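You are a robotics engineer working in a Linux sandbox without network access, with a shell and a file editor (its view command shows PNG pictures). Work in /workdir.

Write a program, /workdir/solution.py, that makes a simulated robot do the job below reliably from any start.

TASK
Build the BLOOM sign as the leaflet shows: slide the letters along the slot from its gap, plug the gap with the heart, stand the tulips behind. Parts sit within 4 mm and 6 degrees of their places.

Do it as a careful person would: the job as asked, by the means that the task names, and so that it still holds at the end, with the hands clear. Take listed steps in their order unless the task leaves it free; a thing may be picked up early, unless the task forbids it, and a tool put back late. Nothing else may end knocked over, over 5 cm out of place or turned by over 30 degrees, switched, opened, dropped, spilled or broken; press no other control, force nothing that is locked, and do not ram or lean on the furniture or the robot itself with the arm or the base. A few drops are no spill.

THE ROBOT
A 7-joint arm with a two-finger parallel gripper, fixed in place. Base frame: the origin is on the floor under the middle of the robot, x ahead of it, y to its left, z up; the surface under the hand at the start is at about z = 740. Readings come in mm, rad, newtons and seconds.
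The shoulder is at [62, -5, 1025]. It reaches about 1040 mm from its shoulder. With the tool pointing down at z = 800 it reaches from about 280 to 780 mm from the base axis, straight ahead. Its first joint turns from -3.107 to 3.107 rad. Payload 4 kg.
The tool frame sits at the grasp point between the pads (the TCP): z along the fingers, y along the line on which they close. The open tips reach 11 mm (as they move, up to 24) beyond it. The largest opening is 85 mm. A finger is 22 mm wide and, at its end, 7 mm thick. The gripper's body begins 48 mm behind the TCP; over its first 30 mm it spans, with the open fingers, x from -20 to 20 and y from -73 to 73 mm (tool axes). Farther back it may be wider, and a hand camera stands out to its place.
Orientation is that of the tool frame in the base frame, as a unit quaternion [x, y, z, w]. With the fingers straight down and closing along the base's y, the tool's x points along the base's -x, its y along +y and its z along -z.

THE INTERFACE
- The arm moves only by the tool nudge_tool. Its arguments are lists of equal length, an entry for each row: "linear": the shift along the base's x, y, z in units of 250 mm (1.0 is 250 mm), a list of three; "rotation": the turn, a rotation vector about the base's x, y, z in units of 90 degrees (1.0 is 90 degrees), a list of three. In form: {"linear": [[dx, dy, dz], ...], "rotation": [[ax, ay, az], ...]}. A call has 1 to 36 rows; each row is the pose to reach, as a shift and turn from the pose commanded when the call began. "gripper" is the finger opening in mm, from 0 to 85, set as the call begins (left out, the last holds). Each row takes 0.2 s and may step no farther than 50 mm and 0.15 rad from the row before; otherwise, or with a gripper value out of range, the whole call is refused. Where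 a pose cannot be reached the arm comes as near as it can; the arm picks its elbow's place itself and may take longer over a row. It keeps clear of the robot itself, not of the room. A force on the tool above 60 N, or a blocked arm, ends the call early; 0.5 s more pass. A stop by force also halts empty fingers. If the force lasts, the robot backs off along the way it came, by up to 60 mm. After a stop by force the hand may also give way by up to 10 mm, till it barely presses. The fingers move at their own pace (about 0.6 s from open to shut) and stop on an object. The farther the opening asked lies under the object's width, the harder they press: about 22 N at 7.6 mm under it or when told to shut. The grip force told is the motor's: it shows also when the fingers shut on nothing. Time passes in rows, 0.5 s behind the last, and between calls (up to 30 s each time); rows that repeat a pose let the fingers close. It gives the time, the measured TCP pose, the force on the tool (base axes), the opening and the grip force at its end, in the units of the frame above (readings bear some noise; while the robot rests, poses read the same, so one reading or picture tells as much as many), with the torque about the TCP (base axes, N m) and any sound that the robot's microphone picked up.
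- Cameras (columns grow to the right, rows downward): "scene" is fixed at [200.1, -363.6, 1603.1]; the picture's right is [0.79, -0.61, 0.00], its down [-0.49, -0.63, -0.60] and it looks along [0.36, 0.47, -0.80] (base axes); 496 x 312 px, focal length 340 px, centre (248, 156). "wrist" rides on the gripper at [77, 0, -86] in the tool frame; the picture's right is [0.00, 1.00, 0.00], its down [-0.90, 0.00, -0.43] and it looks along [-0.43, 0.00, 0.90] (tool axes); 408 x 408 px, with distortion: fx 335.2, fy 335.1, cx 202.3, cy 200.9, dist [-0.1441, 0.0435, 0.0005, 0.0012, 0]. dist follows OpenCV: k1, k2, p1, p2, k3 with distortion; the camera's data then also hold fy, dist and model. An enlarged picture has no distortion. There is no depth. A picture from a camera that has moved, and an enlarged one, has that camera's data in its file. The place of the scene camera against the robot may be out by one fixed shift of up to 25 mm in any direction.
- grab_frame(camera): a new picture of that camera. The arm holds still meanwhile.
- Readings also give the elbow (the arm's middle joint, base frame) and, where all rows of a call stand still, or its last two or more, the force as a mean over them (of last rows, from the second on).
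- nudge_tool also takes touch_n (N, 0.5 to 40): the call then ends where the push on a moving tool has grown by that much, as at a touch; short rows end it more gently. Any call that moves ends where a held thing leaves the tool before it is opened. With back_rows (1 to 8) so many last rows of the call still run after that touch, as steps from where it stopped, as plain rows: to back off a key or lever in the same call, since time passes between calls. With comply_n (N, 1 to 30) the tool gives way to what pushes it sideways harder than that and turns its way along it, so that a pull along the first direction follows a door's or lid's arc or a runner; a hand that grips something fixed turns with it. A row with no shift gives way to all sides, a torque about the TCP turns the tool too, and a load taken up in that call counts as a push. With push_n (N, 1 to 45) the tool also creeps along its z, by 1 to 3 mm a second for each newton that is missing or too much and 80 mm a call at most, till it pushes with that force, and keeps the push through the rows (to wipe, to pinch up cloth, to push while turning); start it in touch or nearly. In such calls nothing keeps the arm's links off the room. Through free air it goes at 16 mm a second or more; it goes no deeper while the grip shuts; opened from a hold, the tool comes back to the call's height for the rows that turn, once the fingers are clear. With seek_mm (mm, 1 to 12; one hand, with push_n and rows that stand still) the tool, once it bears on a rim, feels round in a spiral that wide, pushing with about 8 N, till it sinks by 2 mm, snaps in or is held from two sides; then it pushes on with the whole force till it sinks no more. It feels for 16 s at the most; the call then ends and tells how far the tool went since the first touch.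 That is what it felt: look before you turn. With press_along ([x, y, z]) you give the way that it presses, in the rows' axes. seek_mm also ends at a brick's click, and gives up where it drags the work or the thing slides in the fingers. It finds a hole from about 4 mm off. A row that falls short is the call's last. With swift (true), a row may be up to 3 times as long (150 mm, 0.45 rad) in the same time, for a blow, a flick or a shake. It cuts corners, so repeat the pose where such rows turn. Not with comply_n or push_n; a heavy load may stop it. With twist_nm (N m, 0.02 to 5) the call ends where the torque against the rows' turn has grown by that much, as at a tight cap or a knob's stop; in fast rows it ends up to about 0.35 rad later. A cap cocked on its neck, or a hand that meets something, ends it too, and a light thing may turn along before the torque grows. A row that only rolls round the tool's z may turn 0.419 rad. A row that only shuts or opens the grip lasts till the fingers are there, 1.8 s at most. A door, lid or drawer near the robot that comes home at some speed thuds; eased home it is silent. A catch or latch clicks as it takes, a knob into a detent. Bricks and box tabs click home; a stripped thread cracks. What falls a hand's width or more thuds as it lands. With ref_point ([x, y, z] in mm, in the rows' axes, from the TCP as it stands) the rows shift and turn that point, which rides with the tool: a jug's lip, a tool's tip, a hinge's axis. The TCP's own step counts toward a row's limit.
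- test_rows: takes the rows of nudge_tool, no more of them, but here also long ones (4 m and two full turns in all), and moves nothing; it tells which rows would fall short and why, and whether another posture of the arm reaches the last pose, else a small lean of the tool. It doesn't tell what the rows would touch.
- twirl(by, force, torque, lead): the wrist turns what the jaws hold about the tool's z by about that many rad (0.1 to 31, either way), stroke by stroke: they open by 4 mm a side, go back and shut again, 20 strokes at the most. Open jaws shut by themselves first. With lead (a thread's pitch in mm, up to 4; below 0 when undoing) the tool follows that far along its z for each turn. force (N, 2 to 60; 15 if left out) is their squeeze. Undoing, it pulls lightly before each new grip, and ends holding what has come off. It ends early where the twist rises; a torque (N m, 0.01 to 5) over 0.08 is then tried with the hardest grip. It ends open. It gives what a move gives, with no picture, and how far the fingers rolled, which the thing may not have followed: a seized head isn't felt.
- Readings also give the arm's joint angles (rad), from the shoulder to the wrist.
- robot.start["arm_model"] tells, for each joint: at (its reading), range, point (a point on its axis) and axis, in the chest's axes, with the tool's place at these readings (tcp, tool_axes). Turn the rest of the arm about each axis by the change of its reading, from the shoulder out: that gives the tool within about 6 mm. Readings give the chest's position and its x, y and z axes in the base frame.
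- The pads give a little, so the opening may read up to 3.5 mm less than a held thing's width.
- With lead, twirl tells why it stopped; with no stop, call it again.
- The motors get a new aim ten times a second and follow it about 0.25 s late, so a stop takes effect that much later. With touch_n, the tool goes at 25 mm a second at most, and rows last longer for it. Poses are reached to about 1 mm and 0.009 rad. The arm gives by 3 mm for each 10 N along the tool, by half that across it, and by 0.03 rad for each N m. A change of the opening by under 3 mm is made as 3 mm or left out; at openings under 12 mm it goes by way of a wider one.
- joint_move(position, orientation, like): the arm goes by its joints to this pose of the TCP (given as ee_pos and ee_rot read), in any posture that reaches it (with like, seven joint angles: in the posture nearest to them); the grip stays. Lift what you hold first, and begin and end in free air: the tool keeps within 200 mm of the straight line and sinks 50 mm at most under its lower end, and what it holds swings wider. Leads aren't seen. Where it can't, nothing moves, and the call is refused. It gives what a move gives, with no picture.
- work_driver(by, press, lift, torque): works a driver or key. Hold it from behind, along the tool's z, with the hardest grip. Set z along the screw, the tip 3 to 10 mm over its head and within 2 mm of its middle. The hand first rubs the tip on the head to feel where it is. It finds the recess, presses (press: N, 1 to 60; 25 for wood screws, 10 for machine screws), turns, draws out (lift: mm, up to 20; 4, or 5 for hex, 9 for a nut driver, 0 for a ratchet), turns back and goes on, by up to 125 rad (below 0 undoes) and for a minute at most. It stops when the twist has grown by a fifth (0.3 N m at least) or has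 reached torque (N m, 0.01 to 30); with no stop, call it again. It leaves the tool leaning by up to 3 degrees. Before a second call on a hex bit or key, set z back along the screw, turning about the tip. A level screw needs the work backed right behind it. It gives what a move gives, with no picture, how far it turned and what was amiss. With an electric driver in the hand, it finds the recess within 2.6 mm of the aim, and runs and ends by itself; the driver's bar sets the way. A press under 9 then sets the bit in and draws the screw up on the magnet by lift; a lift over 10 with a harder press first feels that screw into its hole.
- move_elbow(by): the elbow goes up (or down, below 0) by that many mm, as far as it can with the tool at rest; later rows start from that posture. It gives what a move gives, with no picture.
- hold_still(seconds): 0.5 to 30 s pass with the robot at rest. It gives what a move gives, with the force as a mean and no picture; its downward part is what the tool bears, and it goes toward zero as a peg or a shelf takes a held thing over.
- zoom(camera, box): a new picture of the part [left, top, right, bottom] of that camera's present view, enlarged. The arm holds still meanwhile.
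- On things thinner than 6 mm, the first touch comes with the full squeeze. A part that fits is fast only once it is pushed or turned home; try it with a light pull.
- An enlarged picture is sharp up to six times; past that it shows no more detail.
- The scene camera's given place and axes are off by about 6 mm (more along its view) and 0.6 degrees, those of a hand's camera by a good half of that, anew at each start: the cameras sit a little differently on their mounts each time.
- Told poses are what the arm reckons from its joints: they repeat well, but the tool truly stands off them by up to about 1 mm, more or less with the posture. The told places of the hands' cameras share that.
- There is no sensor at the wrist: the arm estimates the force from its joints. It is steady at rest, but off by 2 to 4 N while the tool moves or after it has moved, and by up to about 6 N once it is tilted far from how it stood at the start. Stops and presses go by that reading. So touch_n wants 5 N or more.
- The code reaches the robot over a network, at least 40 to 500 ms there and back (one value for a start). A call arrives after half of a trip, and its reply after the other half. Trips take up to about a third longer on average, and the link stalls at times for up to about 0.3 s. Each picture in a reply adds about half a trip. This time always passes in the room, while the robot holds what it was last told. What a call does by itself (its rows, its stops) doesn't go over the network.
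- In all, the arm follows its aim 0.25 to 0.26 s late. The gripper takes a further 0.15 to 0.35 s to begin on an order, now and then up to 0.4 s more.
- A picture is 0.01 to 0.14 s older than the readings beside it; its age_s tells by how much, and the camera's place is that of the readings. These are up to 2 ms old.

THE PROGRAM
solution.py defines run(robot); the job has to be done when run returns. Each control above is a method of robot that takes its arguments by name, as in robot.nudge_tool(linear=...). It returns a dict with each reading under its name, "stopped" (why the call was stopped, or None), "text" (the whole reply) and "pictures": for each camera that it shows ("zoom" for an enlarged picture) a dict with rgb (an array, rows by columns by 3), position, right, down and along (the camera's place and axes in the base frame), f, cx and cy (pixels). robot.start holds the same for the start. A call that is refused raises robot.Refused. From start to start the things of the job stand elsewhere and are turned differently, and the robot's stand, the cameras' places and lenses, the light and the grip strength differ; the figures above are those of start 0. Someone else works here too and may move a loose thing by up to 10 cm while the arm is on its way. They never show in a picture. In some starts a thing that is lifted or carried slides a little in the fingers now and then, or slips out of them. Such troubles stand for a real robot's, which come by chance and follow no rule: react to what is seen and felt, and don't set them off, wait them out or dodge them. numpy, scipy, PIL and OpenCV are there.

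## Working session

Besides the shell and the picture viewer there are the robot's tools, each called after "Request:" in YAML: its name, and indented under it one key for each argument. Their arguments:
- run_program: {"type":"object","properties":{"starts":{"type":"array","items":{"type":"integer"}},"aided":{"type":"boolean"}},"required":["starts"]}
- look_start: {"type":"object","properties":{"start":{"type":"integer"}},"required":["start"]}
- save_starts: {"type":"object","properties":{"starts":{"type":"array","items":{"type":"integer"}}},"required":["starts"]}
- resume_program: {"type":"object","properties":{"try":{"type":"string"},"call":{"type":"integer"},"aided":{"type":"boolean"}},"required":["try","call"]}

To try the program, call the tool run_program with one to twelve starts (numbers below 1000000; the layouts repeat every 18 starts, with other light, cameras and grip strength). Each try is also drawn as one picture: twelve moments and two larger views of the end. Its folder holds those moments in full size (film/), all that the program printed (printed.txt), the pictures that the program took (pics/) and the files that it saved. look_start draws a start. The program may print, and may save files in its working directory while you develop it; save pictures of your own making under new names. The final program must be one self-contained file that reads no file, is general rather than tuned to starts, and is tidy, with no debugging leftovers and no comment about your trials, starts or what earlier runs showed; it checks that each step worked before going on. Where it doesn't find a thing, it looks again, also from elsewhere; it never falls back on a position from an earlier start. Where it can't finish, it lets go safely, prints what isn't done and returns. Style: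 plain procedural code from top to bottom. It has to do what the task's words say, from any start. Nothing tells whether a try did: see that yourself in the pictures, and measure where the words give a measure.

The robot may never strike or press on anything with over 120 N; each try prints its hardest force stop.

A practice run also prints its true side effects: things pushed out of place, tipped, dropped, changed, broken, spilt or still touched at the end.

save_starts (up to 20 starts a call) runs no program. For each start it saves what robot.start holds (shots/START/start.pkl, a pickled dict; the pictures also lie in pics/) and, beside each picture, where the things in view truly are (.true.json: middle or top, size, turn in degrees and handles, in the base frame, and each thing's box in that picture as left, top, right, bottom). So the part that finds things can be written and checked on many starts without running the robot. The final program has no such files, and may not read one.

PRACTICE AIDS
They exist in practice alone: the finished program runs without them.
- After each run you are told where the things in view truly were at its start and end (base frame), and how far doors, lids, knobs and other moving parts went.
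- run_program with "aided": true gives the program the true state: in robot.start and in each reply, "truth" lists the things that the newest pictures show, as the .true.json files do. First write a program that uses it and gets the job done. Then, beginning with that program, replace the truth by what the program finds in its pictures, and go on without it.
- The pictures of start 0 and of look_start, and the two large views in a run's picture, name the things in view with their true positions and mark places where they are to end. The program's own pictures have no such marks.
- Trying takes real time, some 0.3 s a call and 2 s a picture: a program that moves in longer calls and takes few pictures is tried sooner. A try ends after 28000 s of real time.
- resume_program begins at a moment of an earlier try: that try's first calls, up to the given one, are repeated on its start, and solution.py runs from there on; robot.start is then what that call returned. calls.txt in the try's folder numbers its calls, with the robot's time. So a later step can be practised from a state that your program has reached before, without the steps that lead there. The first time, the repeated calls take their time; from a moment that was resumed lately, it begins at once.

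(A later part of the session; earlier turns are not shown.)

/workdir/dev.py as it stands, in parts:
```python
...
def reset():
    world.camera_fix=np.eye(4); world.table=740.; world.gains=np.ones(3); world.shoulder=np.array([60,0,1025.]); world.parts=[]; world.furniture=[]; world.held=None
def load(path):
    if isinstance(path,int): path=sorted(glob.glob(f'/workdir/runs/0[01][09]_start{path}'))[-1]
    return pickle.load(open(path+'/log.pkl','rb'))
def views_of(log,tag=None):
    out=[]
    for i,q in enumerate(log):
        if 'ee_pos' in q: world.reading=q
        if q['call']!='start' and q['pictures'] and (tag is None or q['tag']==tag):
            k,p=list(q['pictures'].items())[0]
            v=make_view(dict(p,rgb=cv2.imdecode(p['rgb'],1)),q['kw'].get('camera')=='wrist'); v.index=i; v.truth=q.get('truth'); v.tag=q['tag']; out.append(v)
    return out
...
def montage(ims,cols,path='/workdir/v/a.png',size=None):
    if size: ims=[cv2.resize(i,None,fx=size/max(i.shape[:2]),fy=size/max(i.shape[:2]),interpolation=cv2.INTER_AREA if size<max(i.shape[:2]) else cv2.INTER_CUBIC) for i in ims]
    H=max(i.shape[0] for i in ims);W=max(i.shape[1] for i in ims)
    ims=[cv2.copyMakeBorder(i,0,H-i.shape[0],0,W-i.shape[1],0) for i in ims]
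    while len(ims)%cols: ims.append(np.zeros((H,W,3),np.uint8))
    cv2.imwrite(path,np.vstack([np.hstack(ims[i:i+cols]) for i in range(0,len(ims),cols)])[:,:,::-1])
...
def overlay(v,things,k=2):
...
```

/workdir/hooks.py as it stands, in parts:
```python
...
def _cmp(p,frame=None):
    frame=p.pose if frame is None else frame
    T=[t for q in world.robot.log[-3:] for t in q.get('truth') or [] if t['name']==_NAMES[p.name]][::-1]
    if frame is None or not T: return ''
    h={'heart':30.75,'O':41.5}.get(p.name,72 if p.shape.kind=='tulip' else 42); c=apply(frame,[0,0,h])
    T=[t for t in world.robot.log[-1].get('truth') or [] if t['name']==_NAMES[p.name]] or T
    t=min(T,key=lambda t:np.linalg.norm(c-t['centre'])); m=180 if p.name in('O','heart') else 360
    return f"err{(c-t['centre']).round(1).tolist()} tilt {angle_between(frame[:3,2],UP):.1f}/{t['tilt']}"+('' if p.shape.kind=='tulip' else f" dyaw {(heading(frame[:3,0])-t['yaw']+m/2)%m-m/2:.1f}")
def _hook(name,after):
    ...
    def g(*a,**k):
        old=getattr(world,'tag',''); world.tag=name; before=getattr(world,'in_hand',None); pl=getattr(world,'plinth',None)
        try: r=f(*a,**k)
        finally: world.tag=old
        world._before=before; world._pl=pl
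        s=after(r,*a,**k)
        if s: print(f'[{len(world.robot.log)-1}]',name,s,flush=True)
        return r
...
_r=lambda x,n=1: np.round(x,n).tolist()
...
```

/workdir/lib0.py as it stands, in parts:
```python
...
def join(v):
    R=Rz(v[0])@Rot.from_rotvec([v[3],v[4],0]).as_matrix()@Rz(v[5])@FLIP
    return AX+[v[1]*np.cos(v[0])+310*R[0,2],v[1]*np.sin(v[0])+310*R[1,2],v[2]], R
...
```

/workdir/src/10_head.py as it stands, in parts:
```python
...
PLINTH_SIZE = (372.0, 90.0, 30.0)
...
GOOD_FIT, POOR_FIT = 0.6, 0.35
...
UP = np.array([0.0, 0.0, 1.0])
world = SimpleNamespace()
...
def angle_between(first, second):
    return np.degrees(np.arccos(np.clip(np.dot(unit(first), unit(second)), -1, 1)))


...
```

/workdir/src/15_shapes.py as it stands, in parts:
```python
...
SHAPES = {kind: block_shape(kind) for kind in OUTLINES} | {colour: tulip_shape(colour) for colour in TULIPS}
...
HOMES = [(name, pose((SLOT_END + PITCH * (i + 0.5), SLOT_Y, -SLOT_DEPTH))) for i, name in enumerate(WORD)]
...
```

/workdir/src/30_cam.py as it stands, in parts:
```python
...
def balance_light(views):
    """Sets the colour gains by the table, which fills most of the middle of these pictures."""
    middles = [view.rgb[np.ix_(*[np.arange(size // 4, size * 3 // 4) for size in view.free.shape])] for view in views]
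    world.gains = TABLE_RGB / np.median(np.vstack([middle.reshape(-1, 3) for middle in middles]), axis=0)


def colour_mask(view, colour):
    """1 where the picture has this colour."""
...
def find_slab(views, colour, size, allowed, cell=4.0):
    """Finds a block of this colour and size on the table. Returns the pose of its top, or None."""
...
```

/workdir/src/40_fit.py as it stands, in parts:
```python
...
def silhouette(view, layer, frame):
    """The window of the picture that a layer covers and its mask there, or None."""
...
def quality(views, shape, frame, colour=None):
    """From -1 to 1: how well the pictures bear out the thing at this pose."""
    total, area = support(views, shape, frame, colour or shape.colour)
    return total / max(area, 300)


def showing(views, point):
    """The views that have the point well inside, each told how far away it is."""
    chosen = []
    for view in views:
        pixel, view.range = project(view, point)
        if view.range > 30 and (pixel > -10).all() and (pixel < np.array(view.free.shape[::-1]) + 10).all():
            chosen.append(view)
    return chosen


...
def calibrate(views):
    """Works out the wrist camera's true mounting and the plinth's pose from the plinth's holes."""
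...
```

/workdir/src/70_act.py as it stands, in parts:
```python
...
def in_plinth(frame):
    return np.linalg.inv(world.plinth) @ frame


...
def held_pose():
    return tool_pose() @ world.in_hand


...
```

```bash
cd /workdir; cat src/60_plan.py src/70_act.py src/80_run.py
```

```text
# ---------------------------------------------------------------- choosing grips

def make_grip(point, axes, depth, width, spare, cost, final=False):
    """A grip in the part's frame, with the fingertips `depth` beyond the point. `final` ones suit the plinth."""
    tips = FINGERTIP + finger_advance(width)
    return SimpleNamespace(tool=pose(point + axes[:, 2] * (depth - tips), axes), point=np.array(point, float),
                           width=width, opening=min(width + 2 * spare, 85), cost=cost, final=final)


def block_grips(shape):
    """By the faces, or by the ends of the foot, which serves to stand a fallen one up."""
    grips = []
    point = np.array([-8.0 if shape.kind == "L" else 0.0, 0, 42 if shape.kind == "heart" else 50])
    for side in (0, 180):
        for tilt in (0, 12, -12, 24, -24, 36, -36, 50, -50, 70, -70, 90, -90):
            axes = turn("YZ", tilt, side) @ POINT_DOWN
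            grips += [make_grip(point, axes, 16, THICKNESS, spare, abs(tilt) / 8 + (12 - spare) / 3, abs(tilt) < 40)
                      for spare in (12, 7)]
        for tilt in (40, -40, 50, -50, 70, -70, 94, -94, 135, -135, 180):
            axes = turn("XZ", tilt, side + 90) @ POINT_DOWN
            grips += [make_grip(np.array([0, 0, 12.0]), axes, depth, shape.length, 7, 6 - depth / 2)
                      for depth in (2, 7)]
    return grips


def tulip_grips():
    """By the head with the stem in view of the camera, or across it to lay it elsewhere."""
    head = np.array([0, 0, HEAD_AT])
    grips = [make_grip(head, tool_axes(0, -tilt), depth, 31, spare, abs(tilt - 24) / 10 + (15 - depth) / 6
                       + (9 - spare) / 3, True) for tilt in (16, 24, 31, 38) for depth in (15, 7) for spare in (9, 5)]
    for side in (0, 180):
        for tilt in (60, 72, 84, 96, 108):
            axes, cost = tool_axes(0, -tilt) @ turn("z", side), abs(tilt - 84) / 12
            grips += [make_grip(head, axes, 9, 31, spare, cost + (9 - spare) / 3) for spare in (8, 4)]
            for height in (82, 68, 54, 40, 26):
                grips += [make_grip(np.array([0, 0, height]), axes, 1 + height / 14, 8, spare,
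                                    cost + (82 - height) / 16 + (9 - spare) / 3) for spare in (9, 5)]
    return grips


def grips_of(shape):
    return tulip_grips() if shape.kind == "tulip" else block_grips(shape)


def upturned(frame):
    """A tulip's pose, rolled about its stem so that its x points as far up as it can."""
    side = unit(np.cross(frame[:3, 2], UP + (1e-6, 0, 0)))
    return pose(frame[:3, 3], np.column_stack([np.cross(side, frame[:3, 2]), side, frame[:3, 2]]))


def rolls(frame, step=10):
    return np.array([frame @ pose(axes=turn("z", roll)) for roll in range(0, 360, step)])


def effort(tools, grip, boxes):
    """How awkward it is to grip or let go at each of these tool poses; infinite where it can't be done."""
    cost = np.full(len(tools), np.inf)
    backed = tools @ pose((0, 0, -HOVER))
    able = np.flatnonzero((tools[:, 2, 2] < -0.55) & reachable(tools) & reachable(backed)
                          & reachable(shifted(tools, 30 * UP)))
    shut, spread = hand_balls(grip.width), hand_balls(grip.opening)
    able = able[(ball_centres(tools[able], shut)[..., 2] - shut[:, 3]).min(1) > world.table + 1.5]
    if len(able):
        tools = tools[able]
        boxes = [b for b in boxes if distance_to([b], tools[:, :3, 3]).min() < 330]
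        sweep = [(tools @ pose((0, 0, -back)), spread) for back in (0, 20, 50)]
        sweep += [(shifted(tools, rise * UP), shut) for rise in (0, 35)]
        free = np.min([clearance(poses, balls + np.outer(balls[:, 3] > 5, (0, 0, 0, 2)), boxes)
                       for poses, balls in sweep], axis=0)
        stretch, _, roll = posture(tools)
        strain = np.maximum(stretch - 690, 0) / 20 + np.maximum(np.abs(roll) - 2.2, 0) * 2 + 2 * (1 + tools[:, 2, 2])
        cost[able] = np.where(free > 0.5, 0.1 * np.maximum(10 - free, 0) ** 2 + strain, np.inf)
    return cost


def in_sight(eyes, target, boxes):
    """Whether the straight lines from the eyes to the target pass all the boxes."""
    lines = target + (eyes[:, None] - target) * np.linspace(0.15, 1, 30)[:, None]
    return distance_to(boxes, lines).min(1) > 4


def cheapest(tools, costs):
    return costs.min(), tools[costs.argmin()]


def pick_up_option(part, grip, boxes):
    """The cost and the tool pose for taking a part with this grip."""
    if part.shape.kind == "tulip":
        tools = rolls(upturned(part.pose)) @ grip.tool
        return cheapest(tools, effort(tools, grip, boxes) + grip.cost + 12 * np.abs(tools[:, 2, 1]))
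    leans = np.array([0, 5, -5, 10, -10, 15, -15] if grip.final else [0])
    tools = np.array([part.pose @ turned_about(grip.point, turn("x", lean)) @ grip.tool for lean in leans])
    return cheapest(tools, effort(tools, grip, boxes) + grip.cost + np.abs(leans) / 2)


def put_in_option(part, home, grip, boxes):
    """The cost and the tool pose for putting a part into the plinth with this grip."""
    if not grip.final:
        return np.inf, None
    if part.shape.kind == "tulip":
        tools = rolls(world.plinth @ home, 5) @ grip.tool
        eyes = tools[:, :3, :3] @ CAMERA_AT + tools[:, :3, 3] + HOLE_DEPTH * UP
        seen = in_sight(eyes, apply(world.plinth @ home, HOLE_DEPTH * UP), boxes)
        return cheapest(tools, effort(tools, grip, boxes) + np.where(seen, 0, np.inf))
    facings = rolls(pose(), 180 if part.name in ("O", "heart") else 360)
    at_gap, at_end = (world.plinth @ frame @ facings @ grip.tool for frame in (GAP, home))
    return cheapest(at_gap, np.maximum(effort(at_gap, grip, boxes), effort(at_end, grip, boxes)))


def parking_places(shape, boxes):
    """Poses on the bare table before the plinth where the part may be set down for a new grip."""
    disc = np.array([[turn("z", angle)[0] * radius for angle in range(0, 360, 30)] for radius in (20, 50, 75)])
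    spots = [apply(world.plinth, (x, y, -PLINTH_SIZE[2])) for y in (-125, -165) for x in range(-280, 281, 70)]
    spots = [spot for spot in spots if agreement(world.overview, "table", spot + disc)[0].mean() > 0.6]
    spots.sort(key=lambda spot: np.linalg.norm(spot - world.plinth[:3, 3]) - 3 * min(distance_to(boxes, spot), 110))
    frames = []
    for spot in spots[:5]:
        for axes in (turn("z", yaw) @ rest for rest in shape.rests[:3] for yaw in range(0, 360, 30)):
            middle = axes @ (shape.middle - shape.points.mean(0))
            frames.append(resting(shape, axes, spot + middle, world.table))
    return np.array([frame for frame in frames if clearance([frame], shape.balls, boxes)[0] > 18]).reshape(-1, 4, 4)


def plan(part, home):
    """The first move of the cheapest way to the part's home, straight or by way of new grips on the table."""
    boxes, grips = things(part), grips_of(part.shape)
    take_costs, takes = zip(*[pick_up_option(part, grip, boxes) for grip in grips])
    put_costs, puts = zip(*[put_in_option(part, home, grip, boxes) for grip in grips])
    grip_costs, onward = np.array([grip.cost for grip in grips]), np.array(put_costs)
    i = np.argmin(onward + take_costs)
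    best = SimpleNamespace(cost=onward[i] + take_costs[i], grip=grips[i], take=takes[i], put=puts[i], parks=False)
    places = parking_places(part.shape, boxes) if best.cost > REGRIP_COST else []
    if len(places):
        table = np.array([effort(places @ grip.tool, grip, boxes) for grip in grips])
        for _ in range(2):
            via = table + (table + (onward + grip_costs)[:, None]).min(0) + REGRIP_COST
            onward = via.min(1)
            i = np.argmin(onward + take_costs)
            if onward[i] + take_costs[i] < best.cost:
                best = SimpleNamespace(cost=onward[i] + take_costs[i], grip=grips[i], take=takes[i],
                                       put=places[via[i].argmin()] @ grips[i].tool, parks=True)
    return best


# ---------------------------------------------------------------- handling the parts

def in_plinth(frame):
    return np.linalg.inv(world.plinth) @ frame


def holding():
    return world.held is not None and -5 < world.reading["gripper_width"] - world.grip.width < 3


def check_hold():
    if not holding():
        raise Setback("the part is not in the fingers")


def held_pose():
    return tool_pose() @ world.in_hand


def ways_of(part):
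    if part.shape.kind == "tulip":
        return tulip_ways(part.pose)
    return SLIDING if part.pose[2, 2] > 0.9999 else FREELY


def between_pads(frame, grip):
    """A part's pose in the tool frame once the pads have squared and centred it."""
    point = apply(frame, grip.point)
    if grip.width < 2 * HEAD_RADIUS - 4 or grip.width > 2 * HEAD_RADIUS + 4:
        frame = turned_about(point, spin(spin_between(frame[:3, :3] @ grip.tool[:3, 1], np.eye(3)[1]))) @ frame
    return shifted(frame, (0, -point[1], 0))


def take_hold(part, grip, tool, views):
    """Goes over the part, sees that it is still there, comes down and shuts the fingers."""
    travel(tool @ pose((0, 0, -HOVER)), grip.opening)
    view = look()
    hide_others([view], part)
    before, views = part.pose, showing(views + [view], centre_of(part))
    after = refine(views, part.shape, before, ways_of(part), 1.0)[1]
    alone = refine([view], top_only(part.shape), after, SLIDING[:2], 3.0, 0.3)[1]
    if quality([view], part.shape, after) < GOOD_FIT or np.linalg.norm(alone[:3, 3] - after[:3, 3]) > 4:
        raise Setback(f"the {part.name} has been moved")
    part.pose, tool = after, after @ np.linalg.inv(before) @ tool
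    move(tool @ pose((0, 0, -HOVER + 15)))
    if not move(tool, 20, touch_n=10):
        raise Setback(f"the hand met something on its way to the {part.name}")
    settle(tool)
    set_fingers(0)
    world.held, world.grip = part, grip
    world.in_hand = between_pads(np.linalg.inv(tool_pose()) @ part.pose, grip)
    check_hold()


def lift():
    if not move_by(35 * UP, 15, touch_n=15):
        raise Setback("the part does not come up")
    check_hold()


def let_go():
    """Opens the fingers and draws them back."""
    world.held.pose, world.held = held_pose(), None
    set_fingers(world.grip.opening)
    move(tool_pose() @ pose((0, 0, -HOVER)), 25)


def set_down(tool):
    """Lays or stands the held part on the table, with the tool ending about at this pose."""
    frame = tool @ world.in_hand
    tool = shifted(tool, UP * (world.table - apply(frame, world.held.shape.points)[:, 2].min()))
    travel(shifted(tool, 30 * UP))
    check_hold()
    move(shifted(tool, -1.0 * UP), 8, touch_n=6)
    let_go()


def lower_into(goal, depth):
    """Lowers the held part to the goal, which lies so deep in the plinth. Returns how far it stays short."""
    tool = goal @ np.linalg.inv(world.in_hand)
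    settle(shifted(tool, (depth + 3) * UP))
    move(shifted(tool, -4 * UP), 5, touch_n=6)
    check_hold()
    return tool_pose()[2, 3] - tool[2, 3]


def feel_into(goal, force):
    """Lets the arm feel for the opening from the rim. Returns how far the part stays short."""
    follow([tool_pose()], push_n=force, seek_mm=3.0, press_along=[0, 0, -1])
    check_hold()
    return held_pose()[2, 3] - goal[2, 3]


def refit_in_hand(views, ways):
    part = world.held
    hide_others(views, part)
    frame = refine(showing(views, apply(held_pose(), part.shape.middle)), part.shape, held_pose(), ways, 1.5, 0.05)[1]
    world.in_hand = np.linalg.inv(tool_pose()) @ frame


def drop_in(tool):
    """Takes the held letter or heart down through the gap to the floor of the slot."""
    facing = pose(axes=turn("z", 180 * (in_plinth(tool @ world.in_hand)[0, 0] < 0)))
    travel(shifted(world.plinth @ GAP @ facing @ np.linalg.inv(world.in_hand), (SLOT_DEPTH + 22) * UP))
    check_hold()
    view = look()
    update_plinth([view])
    goal = world.plinth @ GAP @ facing
    short = lower_into(goal, SLOT_DEPTH)
    if short > SLOT_DEPTH / 2:
        short = feel_into(goal, 14)
    if short > SLOT_DEPTH / 2:
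        raise Setback(f"the {world.held.name} does not go into the gap")


def slide_home(home):
    """Slides the held letter along the slot till it meets the end or the letter before it."""
    along = world.plinth[:3, 0]
    for _ in range(3):
        set_fingers(THICKNESS + 12)
        set_fingers(0)
        check_hold()
        left = in_plinth(held_pose())[0, 3] - home[0, 3]
        if left < 12 or move_by(-along * (left - 10), 20, touch_n=12):
            move_by(-along * (in_plinth(held_pose())[0, 3] - home[0, 3] + 8), 4, touch_n=7)
            if in_plinth(held_pose())[0, 3] - home[0, 3] < 5:
                return
    raise Setback(f"the {world.held.name} sticks in the slot")


def plant(tool, home):
    """Stands the held tulip in its hole, steering the tip of its stem by the wrist camera."""
    shape, roll = world.held.shape, pose(axes=turn("z", heading(in_plinth(tool @ world.in_hand)[:3, 0])))

    def aim(height):
        return shifted(world.plinth @ home @ roll @ np.linalg.inv(world.in_hand), (HOLE_DEPTH + height) * UP)

    def ways(with_slide):
        sideways, stem = tool_pose()[:3, 1], held_pose()[:3, 2]
        return np.vstack([tulip_ways(held_pose())[3:], np.r_[sideways, 0, 0, 0], np.r_[stem, 0, 0, 0]][:2 + with_slide])

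    def look_at_tip():
        return look_closely(np.vstack([apply(held_pose(), [(0, 0, 0), (0, 0, 30)]), apply(world.plinth @ home, HOLE_DEPTH * UP)]), 20)

    travel(aim(35))
    check_hold()
    view = look()
    world.in_hand = np.linalg.inv(tool_pose()) @ refine(
        showing([view], apply(held_pose(), shape.middle)), shape, held_pose(), ways(True), 8, 0.2)[1]
    settle(aim(14))
    views = [look(), look_at_tip()]
    update_plinth(views[1:])
    refit_in_hand(views, ways(True))
    for _ in range(4):
        short = lower_into(world.plinth @ home @ roll, HOLE_DEPTH)
        if short < 5:
            return
        if short > HOLE_DEPTH - 4:
            world.in_hand = world.in_hand @ pose((0, 0, world.plinth[2, 3] - held_pose()[2, 3]))
        refit_in_hand([look_at_tip()], ways(False))
        move_by((HOLE_DEPTH - min(short, HOLE_DEPTH) + 4) * UP)
    raise Setback(f"the {world.held.name} tulip does not go into its hole")


def confirm(part, home):
    """Sees from above that a part that was just let go stands at its home."""
    view = look()
    update_plinth([view])
    hide_others([view], part)
    shape, frame = top_only(part.shape), world.plinth @ home
    frame = pose(frame[:3, 3], frame[:3, :3] @ turn("z", 180 * (in_plinth(part.pose)[0, 0] < 0)))
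    part.pose = refine(showing([view], apply(frame, shape.middle)), shape, frame, SLIDING[:2], 2.0)[1]
    limit = 7.0 if part.shape.kind == "tulip" else 3.0
    if quality([view], shape, part.pose) < GOOD_FIT or np.linalg.norm((part.pose - frame)[:3, 3]) > limit:
        raise Setback(f"the {part.name} does not stand at its place")
    part.pose, part.placed, part.home = frame, True, home


def in_slot(part):
    x, y, z = in_plinth(part.pose)[:3, 3]
    return part.name in WORD and abs(x) < GAP_X + 8 and abs(y - SLOT_Y) < 4 and z < -SLOT_DEPTH / 2


def work_on(part, home, only_park=False):
    """One pick and place that brings a part to its home or nearer to it."""
    views = inspect(part)
    if views is None:
        return
    if in_slot(part):
        boxes = things(part)
        options = [(pick_up_option(part, grip, boxes), grip) for grip in grips_of(part.shape) if grip.final]
        (_, tool), grip = min(options, key=lambda option: option[0][0])
        take_hold(part, grip, tool, views)
    else:
        step = plan(part, home)
        if not np.isfinite(step.cost):
            raise Setback(f"no room to grip the {part.name}")
        if only_park and not step.parks:
            return
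        take_hold(part, step.grip, step.take, views)
        lift()
        if step.parks:
            return set_down(step.put)
        if part.shape.kind == "tulip":
            plant(step.put, home)
        else:
            drop_in(step.put)
    if part.name in WORD:
        slide_home(home)
    let_go()
    confirm(part, home)


# ---------------------------------------------------------------- the job

def open_places():
    return [(name, home) for name, home in HOMES if not any(part.placed and part.home is home for part in world.parts)]


def loose(name):
    parts = [part for part in world.parts if part.name == name and not part.placed and part.pose is not None]
    if not parts:
        raise Setback(f"the {name} is not seen")
    return parts


def free_hemmed_in_tulips():
    """Moves away those lying tulips that the finished letters would leave too little room to grip."""
    for name, home in HOMES[-len(TULIPS):]:
        for part in [part for part in world.parts if part.name == name and part.pose is not None]:
            if abs(part.pose[2, 2]) > 0.7:
                continue
            now, parts = plan(part, home), world.parts
            world.parts = [SimpleNamespace(shape=SHAPES[other], pose=world.plinth @ place)
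                           for other, place in HOMES if other != name]
            later, world.parts = plan(part, home), parts
            if now.parks and now.cost + 3 < later.cost:
                work_on(part, home, only_park=True)


def next_step():
    """The letters go in reading order, then the heart, then the tulips, the easiest first."""
    places = open_places()
    options = [(part, home) for name, home in (places if places[0][0] in TULIPS else places[:1]) for part in loose(name)]
    if len(options) > 1:
        options.sort(key=lambda option: -100 if in_slot(option[0]) else plan(*option).cost)
    work_on(*options[0])


def free_the_hand():
    """After a setback: sets down what the hand holds, or just draws the hand back."""
    if holding() and in_slot(SimpleNamespace(name=world.held.name, pose=held_pose())):
        let_go()
    elif holding():
        move_by(40 * UP, 15, touch_n=15)
        boxes = things()
        tools = parking_places(world.held.shape, boxes) @ np.linalg.inv(world.in_hand)
        set_down(tools[effort(tools, world.grip, boxes).argmin()])
    else:
        world.held = None
        if tool_pose()[2, 3] < world.table + TULIP_LENGTH + 30:
            set_fingers(max(world.reading["gripper_width"], 24))
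            move(tool_pose() @ pose((0, 0, -HOVER)), 25)


def start_world(robot):
    joints = np.array(robot.start["arm_model"]["point"])
    world.robot, world.reading = robot, robot.start
    world.shoulder = np.array(robot.start["chest position"]) + (joints[0, 0], joints[0, 1], joints[1, 2])
    world.table, world.camera_fix, world.held = TABLE_GUESS, np.eye(4), None
    world.parts = [SimpleNamespace(name=name, shape=SHAPES[name], pose=None, placed=False) for name, _ in HOMES]


def run(robot):
    start_world(robot)
    world.reading = robot.move_elbow(by=300)
    take_stock(find_sign())
    setbacks, first = 0, True
    while open_places() and setbacks < 8:
        try:
            if first:
                first = False
                free_hemmed_in_tulips()
            next_step()
        except Setback as setback:
            print("Looking again:", setback)
            setbacks += 1
            free_the_hand()
            take_stock(survey_pictures(bearing(world.plinth[:3, 3])))
    axes = tool_axes(bearing(world.plinth[:3, 3]), 30)
    travel(pose(on_table(bearing(world.plinth[:3, 3]), 430, 300), axes), 85)
    print("Not done: " + ", ".join(name for name, _ in open_places()) if open_places() else "The sign is built.")
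```

```bash
cd /workdir; cat dev.py hooks.py logtail.py mk.sh; ls runs; cat runs/011_start10/printed.txt | cut -c1-260 | head -60
```

```text
import glob,pickle,json,time,sys,os
exec(''.join(open(f).read() for f in sorted(glob.glob('/workdir/src/*.py'))))
np.set_printoptions(precision=2,suppress=True,linewidth=170)
def reset():
    world.camera_fix=np.eye(4); world.table=740.; world.gains=np.ones(3); world.shoulder=np.array([60,0,1025.]); world.parts=[]; world.furniture=[]; world.held=None
def load(path):
    if isinstance(path,int): path=sorted(glob.glob(f'/workdir/runs/0[01][09]_start{path}'))[-1]
    return pickle.load(open(path+'/log.pkl','rb'))
def views_of(log,tag=None):
    out=[]
    for i,q in enumerate(log):
        if 'ee_pos' in q: world.reading=q
        if q['call']!='start' and q['pictures'] and (tag is None or q['tag']==tag):
            k,p=list(q['pictures'].items())[0]
            v=make_view(dict(p,rgb=cv2.imdecode(p['rgb'],1)),q['kw'].get('camera')=='wrist'); v.index=i; v.truth=q.get('truth'); v.tag=q['tag']; out.append(v)
    return out
def truth_of(log):
    T={}
    for q in log:
        for t in q.get('truth') or []:
            T.setdefault((t['name'],round(t['centre'][0]/8),round(t['centre'][1]/8)),t)
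    return list(T.values())
def montage(ims,cols,path='/workdir/v/a.png',size=None):
    if size: ims=[cv2.resize(i,None,fx=size/max(i.shape[:2]),fy=size/max(i.shape[:2]),interpolation=cv2.INTER_AREA if size<max(i.shape[:2]) else cv2.INTER_CUBIC) for i in ims]
    H=max(i.shape[0] for i in ims);W=max(i.shape[1] for i in ims)
    ims=[cv2.copyMakeBorder(i,0,H-i.shape[0],0,W-i.shape[1],0) for i in ims]
    while len(ims)%cols: ims.append(np.zeros((H,W,3),np.uint8))
    cv2.imwrite(path,np.vstack([np.hstack(ims[i:i+cols]) for i in range(0,len(ims),cols)])[:,:,::-1])
NAMES={'B':'sign letter b','L':'sign letter l','O':'sign letter o','M':'sign letter m','heart':'heart block','red':'red wooden tulip','yellow':'yellow wooden tulip','purple':'purple wooden tulip'}
def new_parts(): return [SimpleNamespace(name=n,shape=SHAPES[n],pose=None,placed=False) for n in WORD+['heart']+TULIPS]
def prep(s):
    reset(); log=load(s); world.plinth,world.camera_fix,world.table,world.gains=pickle.load(open(f'/workdir/v/cal{s}.pkl','rb'))
    return log
def compare(p,T):
    if p.pose is None: return 'NONE'
    h={'heart':30.75,'O':41.5}.get(p.name,72 if p.shape.kind=='tulip' else 42)
    c=apply(p.pose,[0,0,h]); t=min((t for t in T if t['name']==NAMES[p.name]),key=lambda t:np.linalg.norm(c-t['centre']))
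    tilt=angle_between(p.pose[:3,2],UP); m=180 if p.name in('O','heart') else 360
    dy=(heading(p.pose[:3,0])-t['yaw']+m/2)%m-m/2
    return f"{(c-t['centre']).round(1)} tilt {tilt-t['tilt']:.1f}"+('' if p.shape.kind=='tulip' else f' yaw {dy:.1f}')
def overlay(v,things,k=2):
    im=cv2.resize(v.rgb,None,fx=k,fy=k,interpolation=cv2.INTER_CUBIC)
    big=SimpleNamespace(**vars(v)); big.focal=v.focal*k; big.centre=(v.centre+.5)*k-.5; big.free=np.ones(im.shape[:2],'u1')
    for sh,fr in things:
        if fr is None: continue
        for c,l in sh.layers.items():
            d=silhouette(big,l,fr)
            if d:
                m=np.zeros(im.shape[:2],'u1'); m[d[0]]=d[1]; im[(m-cv2.erode(m,np.ones((3,3))))>0]=(255,255,0) if c==sh.colour else (255,0,255)
    return im


# ---- development hooks
import time as _tm
_NAMES={'B':'sign letter b','L':'sign letter l','O':'sign letter o','M':'sign letter m','heart':'heart block','red':'red wooden tulip','yellow':'yellow wooden tulip','purple':'purple wooden tulip'}
def _cmp(p,frame=None):
    frame=p.pose if frame is None else frame
    T=[t for q in world.robot.log[-3:] for t in q.get('truth') or [] if t['name']==_NAMES[p.name]][::-1]
    if frame is None or not T: return ''
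    h={'heart':30.75,'O':41.5}.get(p.name,72 if p.shape.kind=='tulip' else 42); c=apply(frame,[0,0,h])
    T=[t for t in world.robot.log[-1].get('truth') or [] if t['name']==_NAMES[p.name]] or T
    t=min(T,key=lambda t:np.linalg.norm(c-t['centre'])); m=180 if p.name in('O','heart') else 360
    return f"err{(c-t['centre']).round(1).tolist()} tilt {angle_between(frame[:3,2],UP):.1f}/{t['tilt']}"+('' if p.shape.kind=='tulip' else f" dyaw {(heading(frame[:3,0])-t['yaw']+m/2)%m-m/2:.1f}")
def _hook(name,after):
    f=globals()[name]
    def g(*a,**k):
        old=getattr(world,'tag',''); world.tag=name; before=getattr(world,'in_hand',None); pl=getattr(world,'plinth',None)
        try: r=f(*a,**k)
        finally: world.tag=old
        world._before=before; world._pl=pl
        s=after(r,*a,**k)
        if s: print(f'[{len(world.robot.log)-1}]',name,s,flush=True)
        return r
    globals()[name]=g
_r=lambda x,n=1: np.round(x,n).tolist()
_hook('inspect',lambda r,p: f"{p.name} {_cmp(p)} q {r and round(float(quality(r,p.shape,p.pose)),2)}")
_hook('take_hold',lambda r,p,g,t,v: f"{p.name} w {world.reading['gripper_width']} open {g.opening} s {g.point[2]} tilt {angle_between(t[:3,2],-UP):.0f} final {g.final}")
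_hook('lower_into',lambda r,g,d: f"short {r:.1f} F {world.reading['force']}")
_hook('feel_into',lambda r,g,d: f"short {r:.1f} {world.reading['text'][-300:]}")
_hook('refit_in_hand',lambda r,v,w: f"origin moved {_r((world.in_hand-world._before)[:3,3],2)} {_cmp(world.held,held_pose())}")
_hook('update_plinth',lambda r,v: f"{r} {_r((np.linalg.inv(world._pl)@world.plinth)[:2,3],2)}" if r==0 or np.abs((world._pl-world.plinth)[:3,3]).max()>0.5 else '')
_hook('slide_home',lambda r,h: f"end {_r(in_plinth(held_pose())[:3,3]-h[:3,3])}")
_hook('confirm',lambda r,p,h: f"{p.name} {_cmp(p)}")
_hook('take_stock',lambda r,v: ' '.join(p.name+('*' if p.placed else '?' if p.pose is None else '') for p in world.parts))
_hook('survey_pictures',lambda r,a: '')
_hook('set_down',lambda r,a: 'ok')


# ---- development logging
import pickle as _pk, time as _tm, traceback as _tb
class _Log:
    def __init__(s, robot):
        s._r = robot; s.start = robot.start; s.Refused = robot.Refused; s.log = []; s._keep('start', {}, robot.start)
    def _keep(s, name, kw, r):
        q = dict(r); q['call'] = name; q['kw'] = kw; q['tag'] = getattr(world, 'tag', '')
        q['pictures'] = {k: dict(p, rgb=cv2.imencode('.png', p['rgb'])[1]) for k, p in r.get('pictures', {}).items()}
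        s.log.append(q)
    def __getattr__(s, name):
        f = getattr(s._r, name)
        def call(**kw):
            r = f(**kw); s._keep(name, kw, r)
            if r.get('stopped') or 'out of reach' in r.get('text', ''):
                print('   [%d]' % (len(s.log) - 1), name, r.get('stopped') or 'SHORT', r['ee_pos'], r['force'])
            return r
        return call
_run = run
def run(robot):
    log = _Log(robot); t = _tm.time(); c = _tm.process_time()
    try:
        _run(log)
    except Exception:
        print(_tb.format_exc())
    print('calls', len(log.log), 'pictures', sum(bool(q['pictures']) for q in log.log), 'robot s', world.reading['time_s'], 'real s', round(_tm.time() - t), 'cpu s', round(_tm.process_time() - c))
    _pk.dump(log.log, open('log.pkl', 'wb'))
cat src/*.py hooks.py logtail.py > solution.py && python -m py_compile solution.py && python -m pyflakes solution.py 2>/dev/null | head
002_start1
003_start10
004_start16
005_start7
006_start10
008_start12
008_start3
009_start0
009_start1
009_start2
009_start3
009_start4
009_start5
009_start6
009_start7
009_start8
010_start10
010_start11
010_start12
010_start13
010_start14
010_start15
010_start16
010_start17
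010_start9
011_start10
   [1] move_elbow SHORT [278.2, -366.9, 1061.8] [0.3, -0.3, -0.4]
[34] take_stock B L O O M heart red yellow purple
[38] inspect B err[1.7, 0.7, 0.5] tilt 0.0/0 dyaw 0.3 q 0.94
[47] take_hold B w 14.1 open 38.0 s 50.0 tilt 12 final True
[50] update_plinth 0 [0.0, 0.0]
   [55] nudge_tool stopped in row 5: the force on the tool changed by as much as was asked; the commanded pose now lies on the row's line, as far along as the tool got [572.3, -196.8, 810.3] [1.1, -0.2, 0.2]
[55] lower_into short -0.3 F [1.1, -0.2, 0.2]
   [59] nudge_tool stopped in row 5: the force on the tool changed by as much as was asked; the commanded pose now lies on the row's line, as far along as the tool got [572.8, 87.8, 810.8] [0.3, -2.5, -1.3]
[59] slide_home end [0.2, -0.8, 0.2]
[62] update_plinth 1 [-1.45, -0.6]
[62] confirm B err[1.0, 1.5, 0.5] tilt 0.0/0 dyaw 0.0
[66] inspect L err[1.3, 0.4, 0.5] tilt 0.0/0 dyaw -0.7 q 0.92
[76] take_hold L w 13.6 open 38.0 s 50.0 tilt 12 final True
[79] update_plinth 1 [0.66, -0.06]
   [81] nudge_tool stopped in row 5: the force on the tool changed by as much as was asked; the commanded pose now lies on the row's line, as far along as the tool got [572.9, -192.0, 811.5] [-1.2, -0.4, 1.1]
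[81] lower_into short 0.2 F [-1.2, -0.4, 1.1]
   [85] nudge_tool stopped in row 5: the force on the tool changed by as much as was asked; the commanded pose now lies on the row's line, as far along as the tool got [573.0, 35.5, 811.6] [-0.7, -3.3, -0.9]
[85] slide_home end [1.4, -0.1, 0.4]
Looking again: the L does not stand at its place
[112] take_stock B* L O O M heart red yellow purple
[116] inspect L err[2.2, 1.3, 0.5] tilt 0.0/0 dyaw -1.4 q 0.9
Looking again: the L has been moved
[143] take_stock B* L O O M heart red yellow purple
[147] inspect L err[1.8, 1.4, 0.5] tilt 0.0/0 dyaw -0.6 q 0.9
Looking again: the L has been moved
[174] take_stock B* L O O M heart red yellow purple
[178] inspect L err[2.0, 1.5, 0.5] tilt 0.0/0 dyaw 0.0 q 0.9
Looking again: the L has been moved
[205] take_stock B* L O O M heart red yellow purple
[209] inspect L err[1.0, 1.3, 0.5] tilt 0.0/0 dyaw 0.0 q 0.9
Looking again: the L has been moved
[236] take_stock B* L O O M heart red yellow purple
[240] inspect L err[1.3, 1.0, 0.5] tilt 0.0/0 dyaw -1.1 q 0.89
Looking again: the L has been moved
[267] take_stock B* L O O M heart red yellow purple
[271] inspect L err[1.3, 1.3, 0.5] tilt 0.0/0 dyaw -0.5 q 0.9
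Looking again: the L has been moved
[298] take_stock B* L O O M heart red yellow purple
[302] inspect L err[1.3, 1.1, 0.5] tilt 0.0/0 dyaw -1.0 q 0.89
Looking again: the L has been moved
[329] take_stock B* L O O M heart red yellow purple
Not done: L, O, O, M, heart, red, yellow, purple
calls 331 pictures 137 robot s 781.4 real s 1192 cpu s 194
```

View /workdir/start0/pics/000_scene.png

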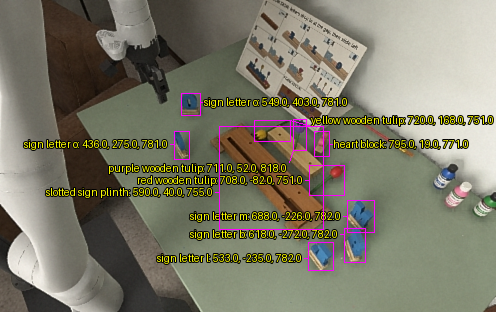

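```bash
cd /workdir; cat > t14.py <<'E'
from dev import *
log=load('runs/011_start10'); reset()
world.reading=log[0]
V=views_of(log)
print([(v.index,v.tag) for v in V][:34])
sv=[v for v in V if v.tag=='survey_pictures'][:11]
balance_light(sv)
world.plinth=find_slab(sv,'orange',PLINTH_SIZE,in_work_area)
cl=[v for v in V if v.index<=34 and v.on_wrist]
for _ in range(2): calibrate(cl)
V=views_of(log)
ims=[]
for v in V:
    if v.index in (46-3,50,62,79,88,118,119):
        ims.append(overlay(v,[(SHAPES[n],world.plinth@h) for n,h in HOMES[:2]],1))
        print(v.index,v.tag)
montage(ims,3)
E
python t14.py
```

```text
[(2, ''), (4, 'survey_pictures'), (6, 'survey_pictures'), (8, 'survey_pictures'), (10, 'survey_pictures'), (12, 'survey_pictures'), (14, 'survey_pictures'), (16, 'survey_pictures'), (18, 'survey_pictures'), (20, 'survey_pictures'), (22, 'survey_pictures'), (24, 'survey_pictures'), (26, ''), (28, ''), (30, ''), (32, ''), (34, ''), (36, 'inspect'), (38, 'inspect'), (40, 'take_hold'), (50, ''), (62, 'confirm'), (64, 'inspect'), (66, 'inspect'), (69, 'take_hold'), (79, ''), (88, 'confirm'), (92, 'survey_pictures'), (94, 'survey_pictures'), (96, 'survey_pictures'), (98, 'survey_pictures'), (100, 'survey_pictures'), (102, 'survey_pictures'), (104, 'survey_pictures')]
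50 
62 confirm
79 
88 confirm
119 take_hold
```

View /workdir/v/a.png

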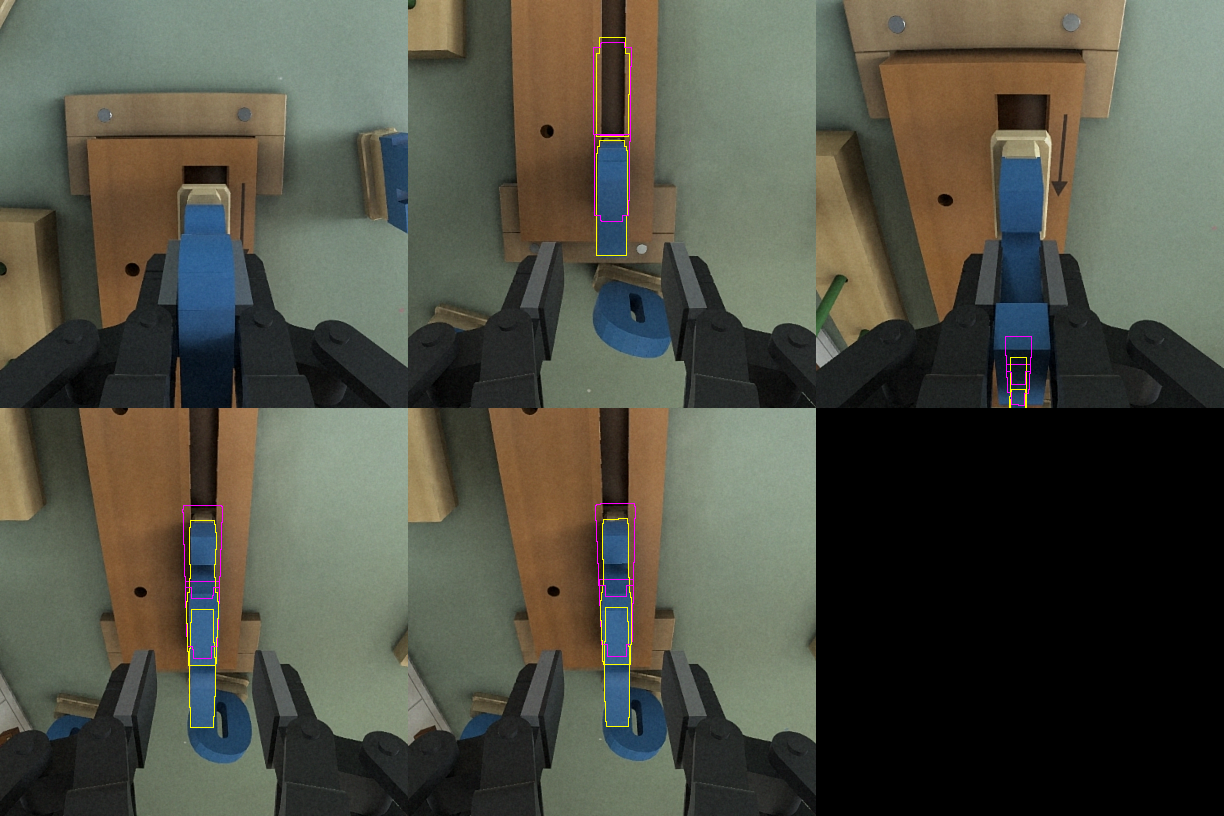

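```bash
cd /workdir; python - <<'E'
import re
def sub(path,a,b,n=1):
    s=open(path).read(); assert s.count(a)>=1,(path,a); open(path,'w').write(s.replace(a,b) if n==0 else s.replace(a,b,n))
sub('src/40_fit.py','''def showing(views, point):''','''def filled(views, shape, frame):
    """Whether the thing's colour fills its silhouettes at this pose, whatever else of that colour is near."""
    coloured = area = 0
    for view in views:
        drawn = silhouette(view, shape.layers[shape.colour], frame)
        if drawn:
            inside = view.free[drawn[0]] & drawn[1]
            coloured += float((colour_mask(view, shape.colour)[drawn[0]] * inside).sum())
            area += np.count_nonzero(inside)
    return coloured > 0.78 * max(area, 100)


def showing(views, point):''')
sub('src/70_act.py','if quality([view], part.shape, after) < GOOD_FIT or','if not filled([view], part.shape, after) or')
sub('src/70_act.py','if quality([view], shape, part.pose) < GOOD_FIT or','if not filled([view], shape, part.pose) or')
sub('src/70_act.py','''def in_slot(part):''','''def at_home(part, home):
    """Whether a part's measured pose is that of its home."""
    frame = np.linalg.inv(home) @ in_plinth(part.pose)
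    if part.shape.kind == "tulip":
        return np.linalg.norm(frame[:2, 3]) < 4 and abs(frame[2, 3]) < 3 and frame[2, 2] > 0.995
    facing = abs(frame[0, 0]) if part.name in ("O", "heart") else frame[0, 0]
    return np.linalg.norm(frame[:3, 3]) < 2.5 and facing > 0.995 and frame[2, 2] > 0.995


def in_slot(part):''')
sub('src/70_act.py','''    if in_slot(part):
        boxes''','''    if at_home(part, home):
        part.placed, part.home = True, home
        return
    if in_slot(part):
        boxes''')
sub('logtail.py','''            if r.get('stopped') or 'out of reach' in r.get('text', ''):
                print('   [%d]' % (len(s.log) - 1), name, r.get('stopped') or 'SHORT', r['ee_pos'], r['force'])''','''            st = r.get('stopped') or ('SHORT' if 'out of reach' in r.get('text', '') and name != 'move_elbow' else '')
            if st and not ('as was asked' in st and getattr(world, 'tag', '') in ('lower_into', 'slide_home', 'set_down')):
                print('   [%d]' % (len(s.log) - 1), getattr(world, 'tag', ''), st[:90], r['ee_pos'], r['force'])
            if r.get('sound') or 'heard' in r.get('text', ''): print('   [%d] sound' % (len(s.log) - 1), r.get('sound'))''')
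s=open('hooks.py').read()
s=s[:s.index("_hook('inspect'")]+'''def _big(p,frame=None,lim=2.5):
    s=_cmp(p,frame)
    import re
    e=re.findall(r'-?\\d+\\.?\\d*',s)
    return s if e and (max(abs(float(x)) for x in e[:3])>lim or abs(float(e[3])-float(e[4]))>2) else ''
_hook('inspect',lambda r,p: _big(p) and f"{p.name} {_cmp(p)}")
_hook('take_hold',lambda r,p,g,t,v: f"{p.name} w {world.reading['gripper_width']} s {g.point[2]:.0f} tilt {angle_between(t[:3,2],-UP):.0f}")
_hook('lower_into',lambda r,g,d: abs(r)>1.5 and f"short {r:.1f} F {world.reading['force']}")
_hook('feel_into',lambda r,g,d: f"short {r:.1f} {world.reading['text'][-300:]}")
_hook('refit_in_hand',lambda r,v,w: f"moved {_r((world.in_hand-world._before)[:3,3],1)} {_cmp(world.held,held_pose())}")
_hook('update_plinth',lambda r,v: world.held is not None and _big(world.held,held_pose()))
_hook('slide_home',lambda r,h: np.abs(in_plinth(held_pose())[:3,3]-h[:3,3]).max()>2 and f"end {_r(in_plinth(held_pose())[:3,3]-h[:3,3])}")
_hook('confirm',lambda r,p,h: _big(p) and f"{p.name} {_cmp(p)}")
_hook('take_stock',lambda r,v: ' '.join(p.name+('*' if p.placed else '?' if p.pose is None else '') for p in world.parts))
_hook('survey_pictures',lambda r,a: '')
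_hook('set_down',lambda r,a: 'ok')
'''
open('hooks.py','w').write(s)
sub('src/80_run.py','setbacks < 8','setbacks < 4')
E
sh mk.sh; python -c "
import pickle;l=pickle.load(open('runs/011_start10/log.pkl','rb'));print(l[55].keys());print(l[55]['text'])"
```

```text
dict_keys(['stopped', 'text', 'time_s', 'ee_pos', 'ee_rot', 'force', 'ft_torque', 'gripper_width', 'grasp_force', 'joint angles', 'elbow', "joints allow a turn about the tool's z of", 'chest position', 'chest axes', 'stopped in row 5', 'truth', 'pictures', 'call', 'kw', 'tag'])
time_s: 127.5
ee_pos: [572.3, -196.8, 810.3]
ee_rot: [-0.703, 0.704, -0.076, -0.073]
force: [1.1, -0.2, 0.2]
ft_torque: [0.0, 0.09, 0.03]
gripper_width: 14.1
grasp_force: 34.1
joint angles: [-0.222, 0.778, 0.054, 1.531, 0.234, 0.791, -1.473]
elbow: [347.2, -70.3, 1323.9]
joints allow a turn about the tool's z of: [2.618, -5.236]
chest position: [-0.0, -0.0, 1024.8]
chest axes: [[1.0, 0.0, 0.0], [0.0, 1.0, 0.0], [0.0, 0.0, 1.0]]
stopped in row 5: the force on the tool changed by as much as was asked; the commanded pose now lies on the row's line, as far along as the tool got
```

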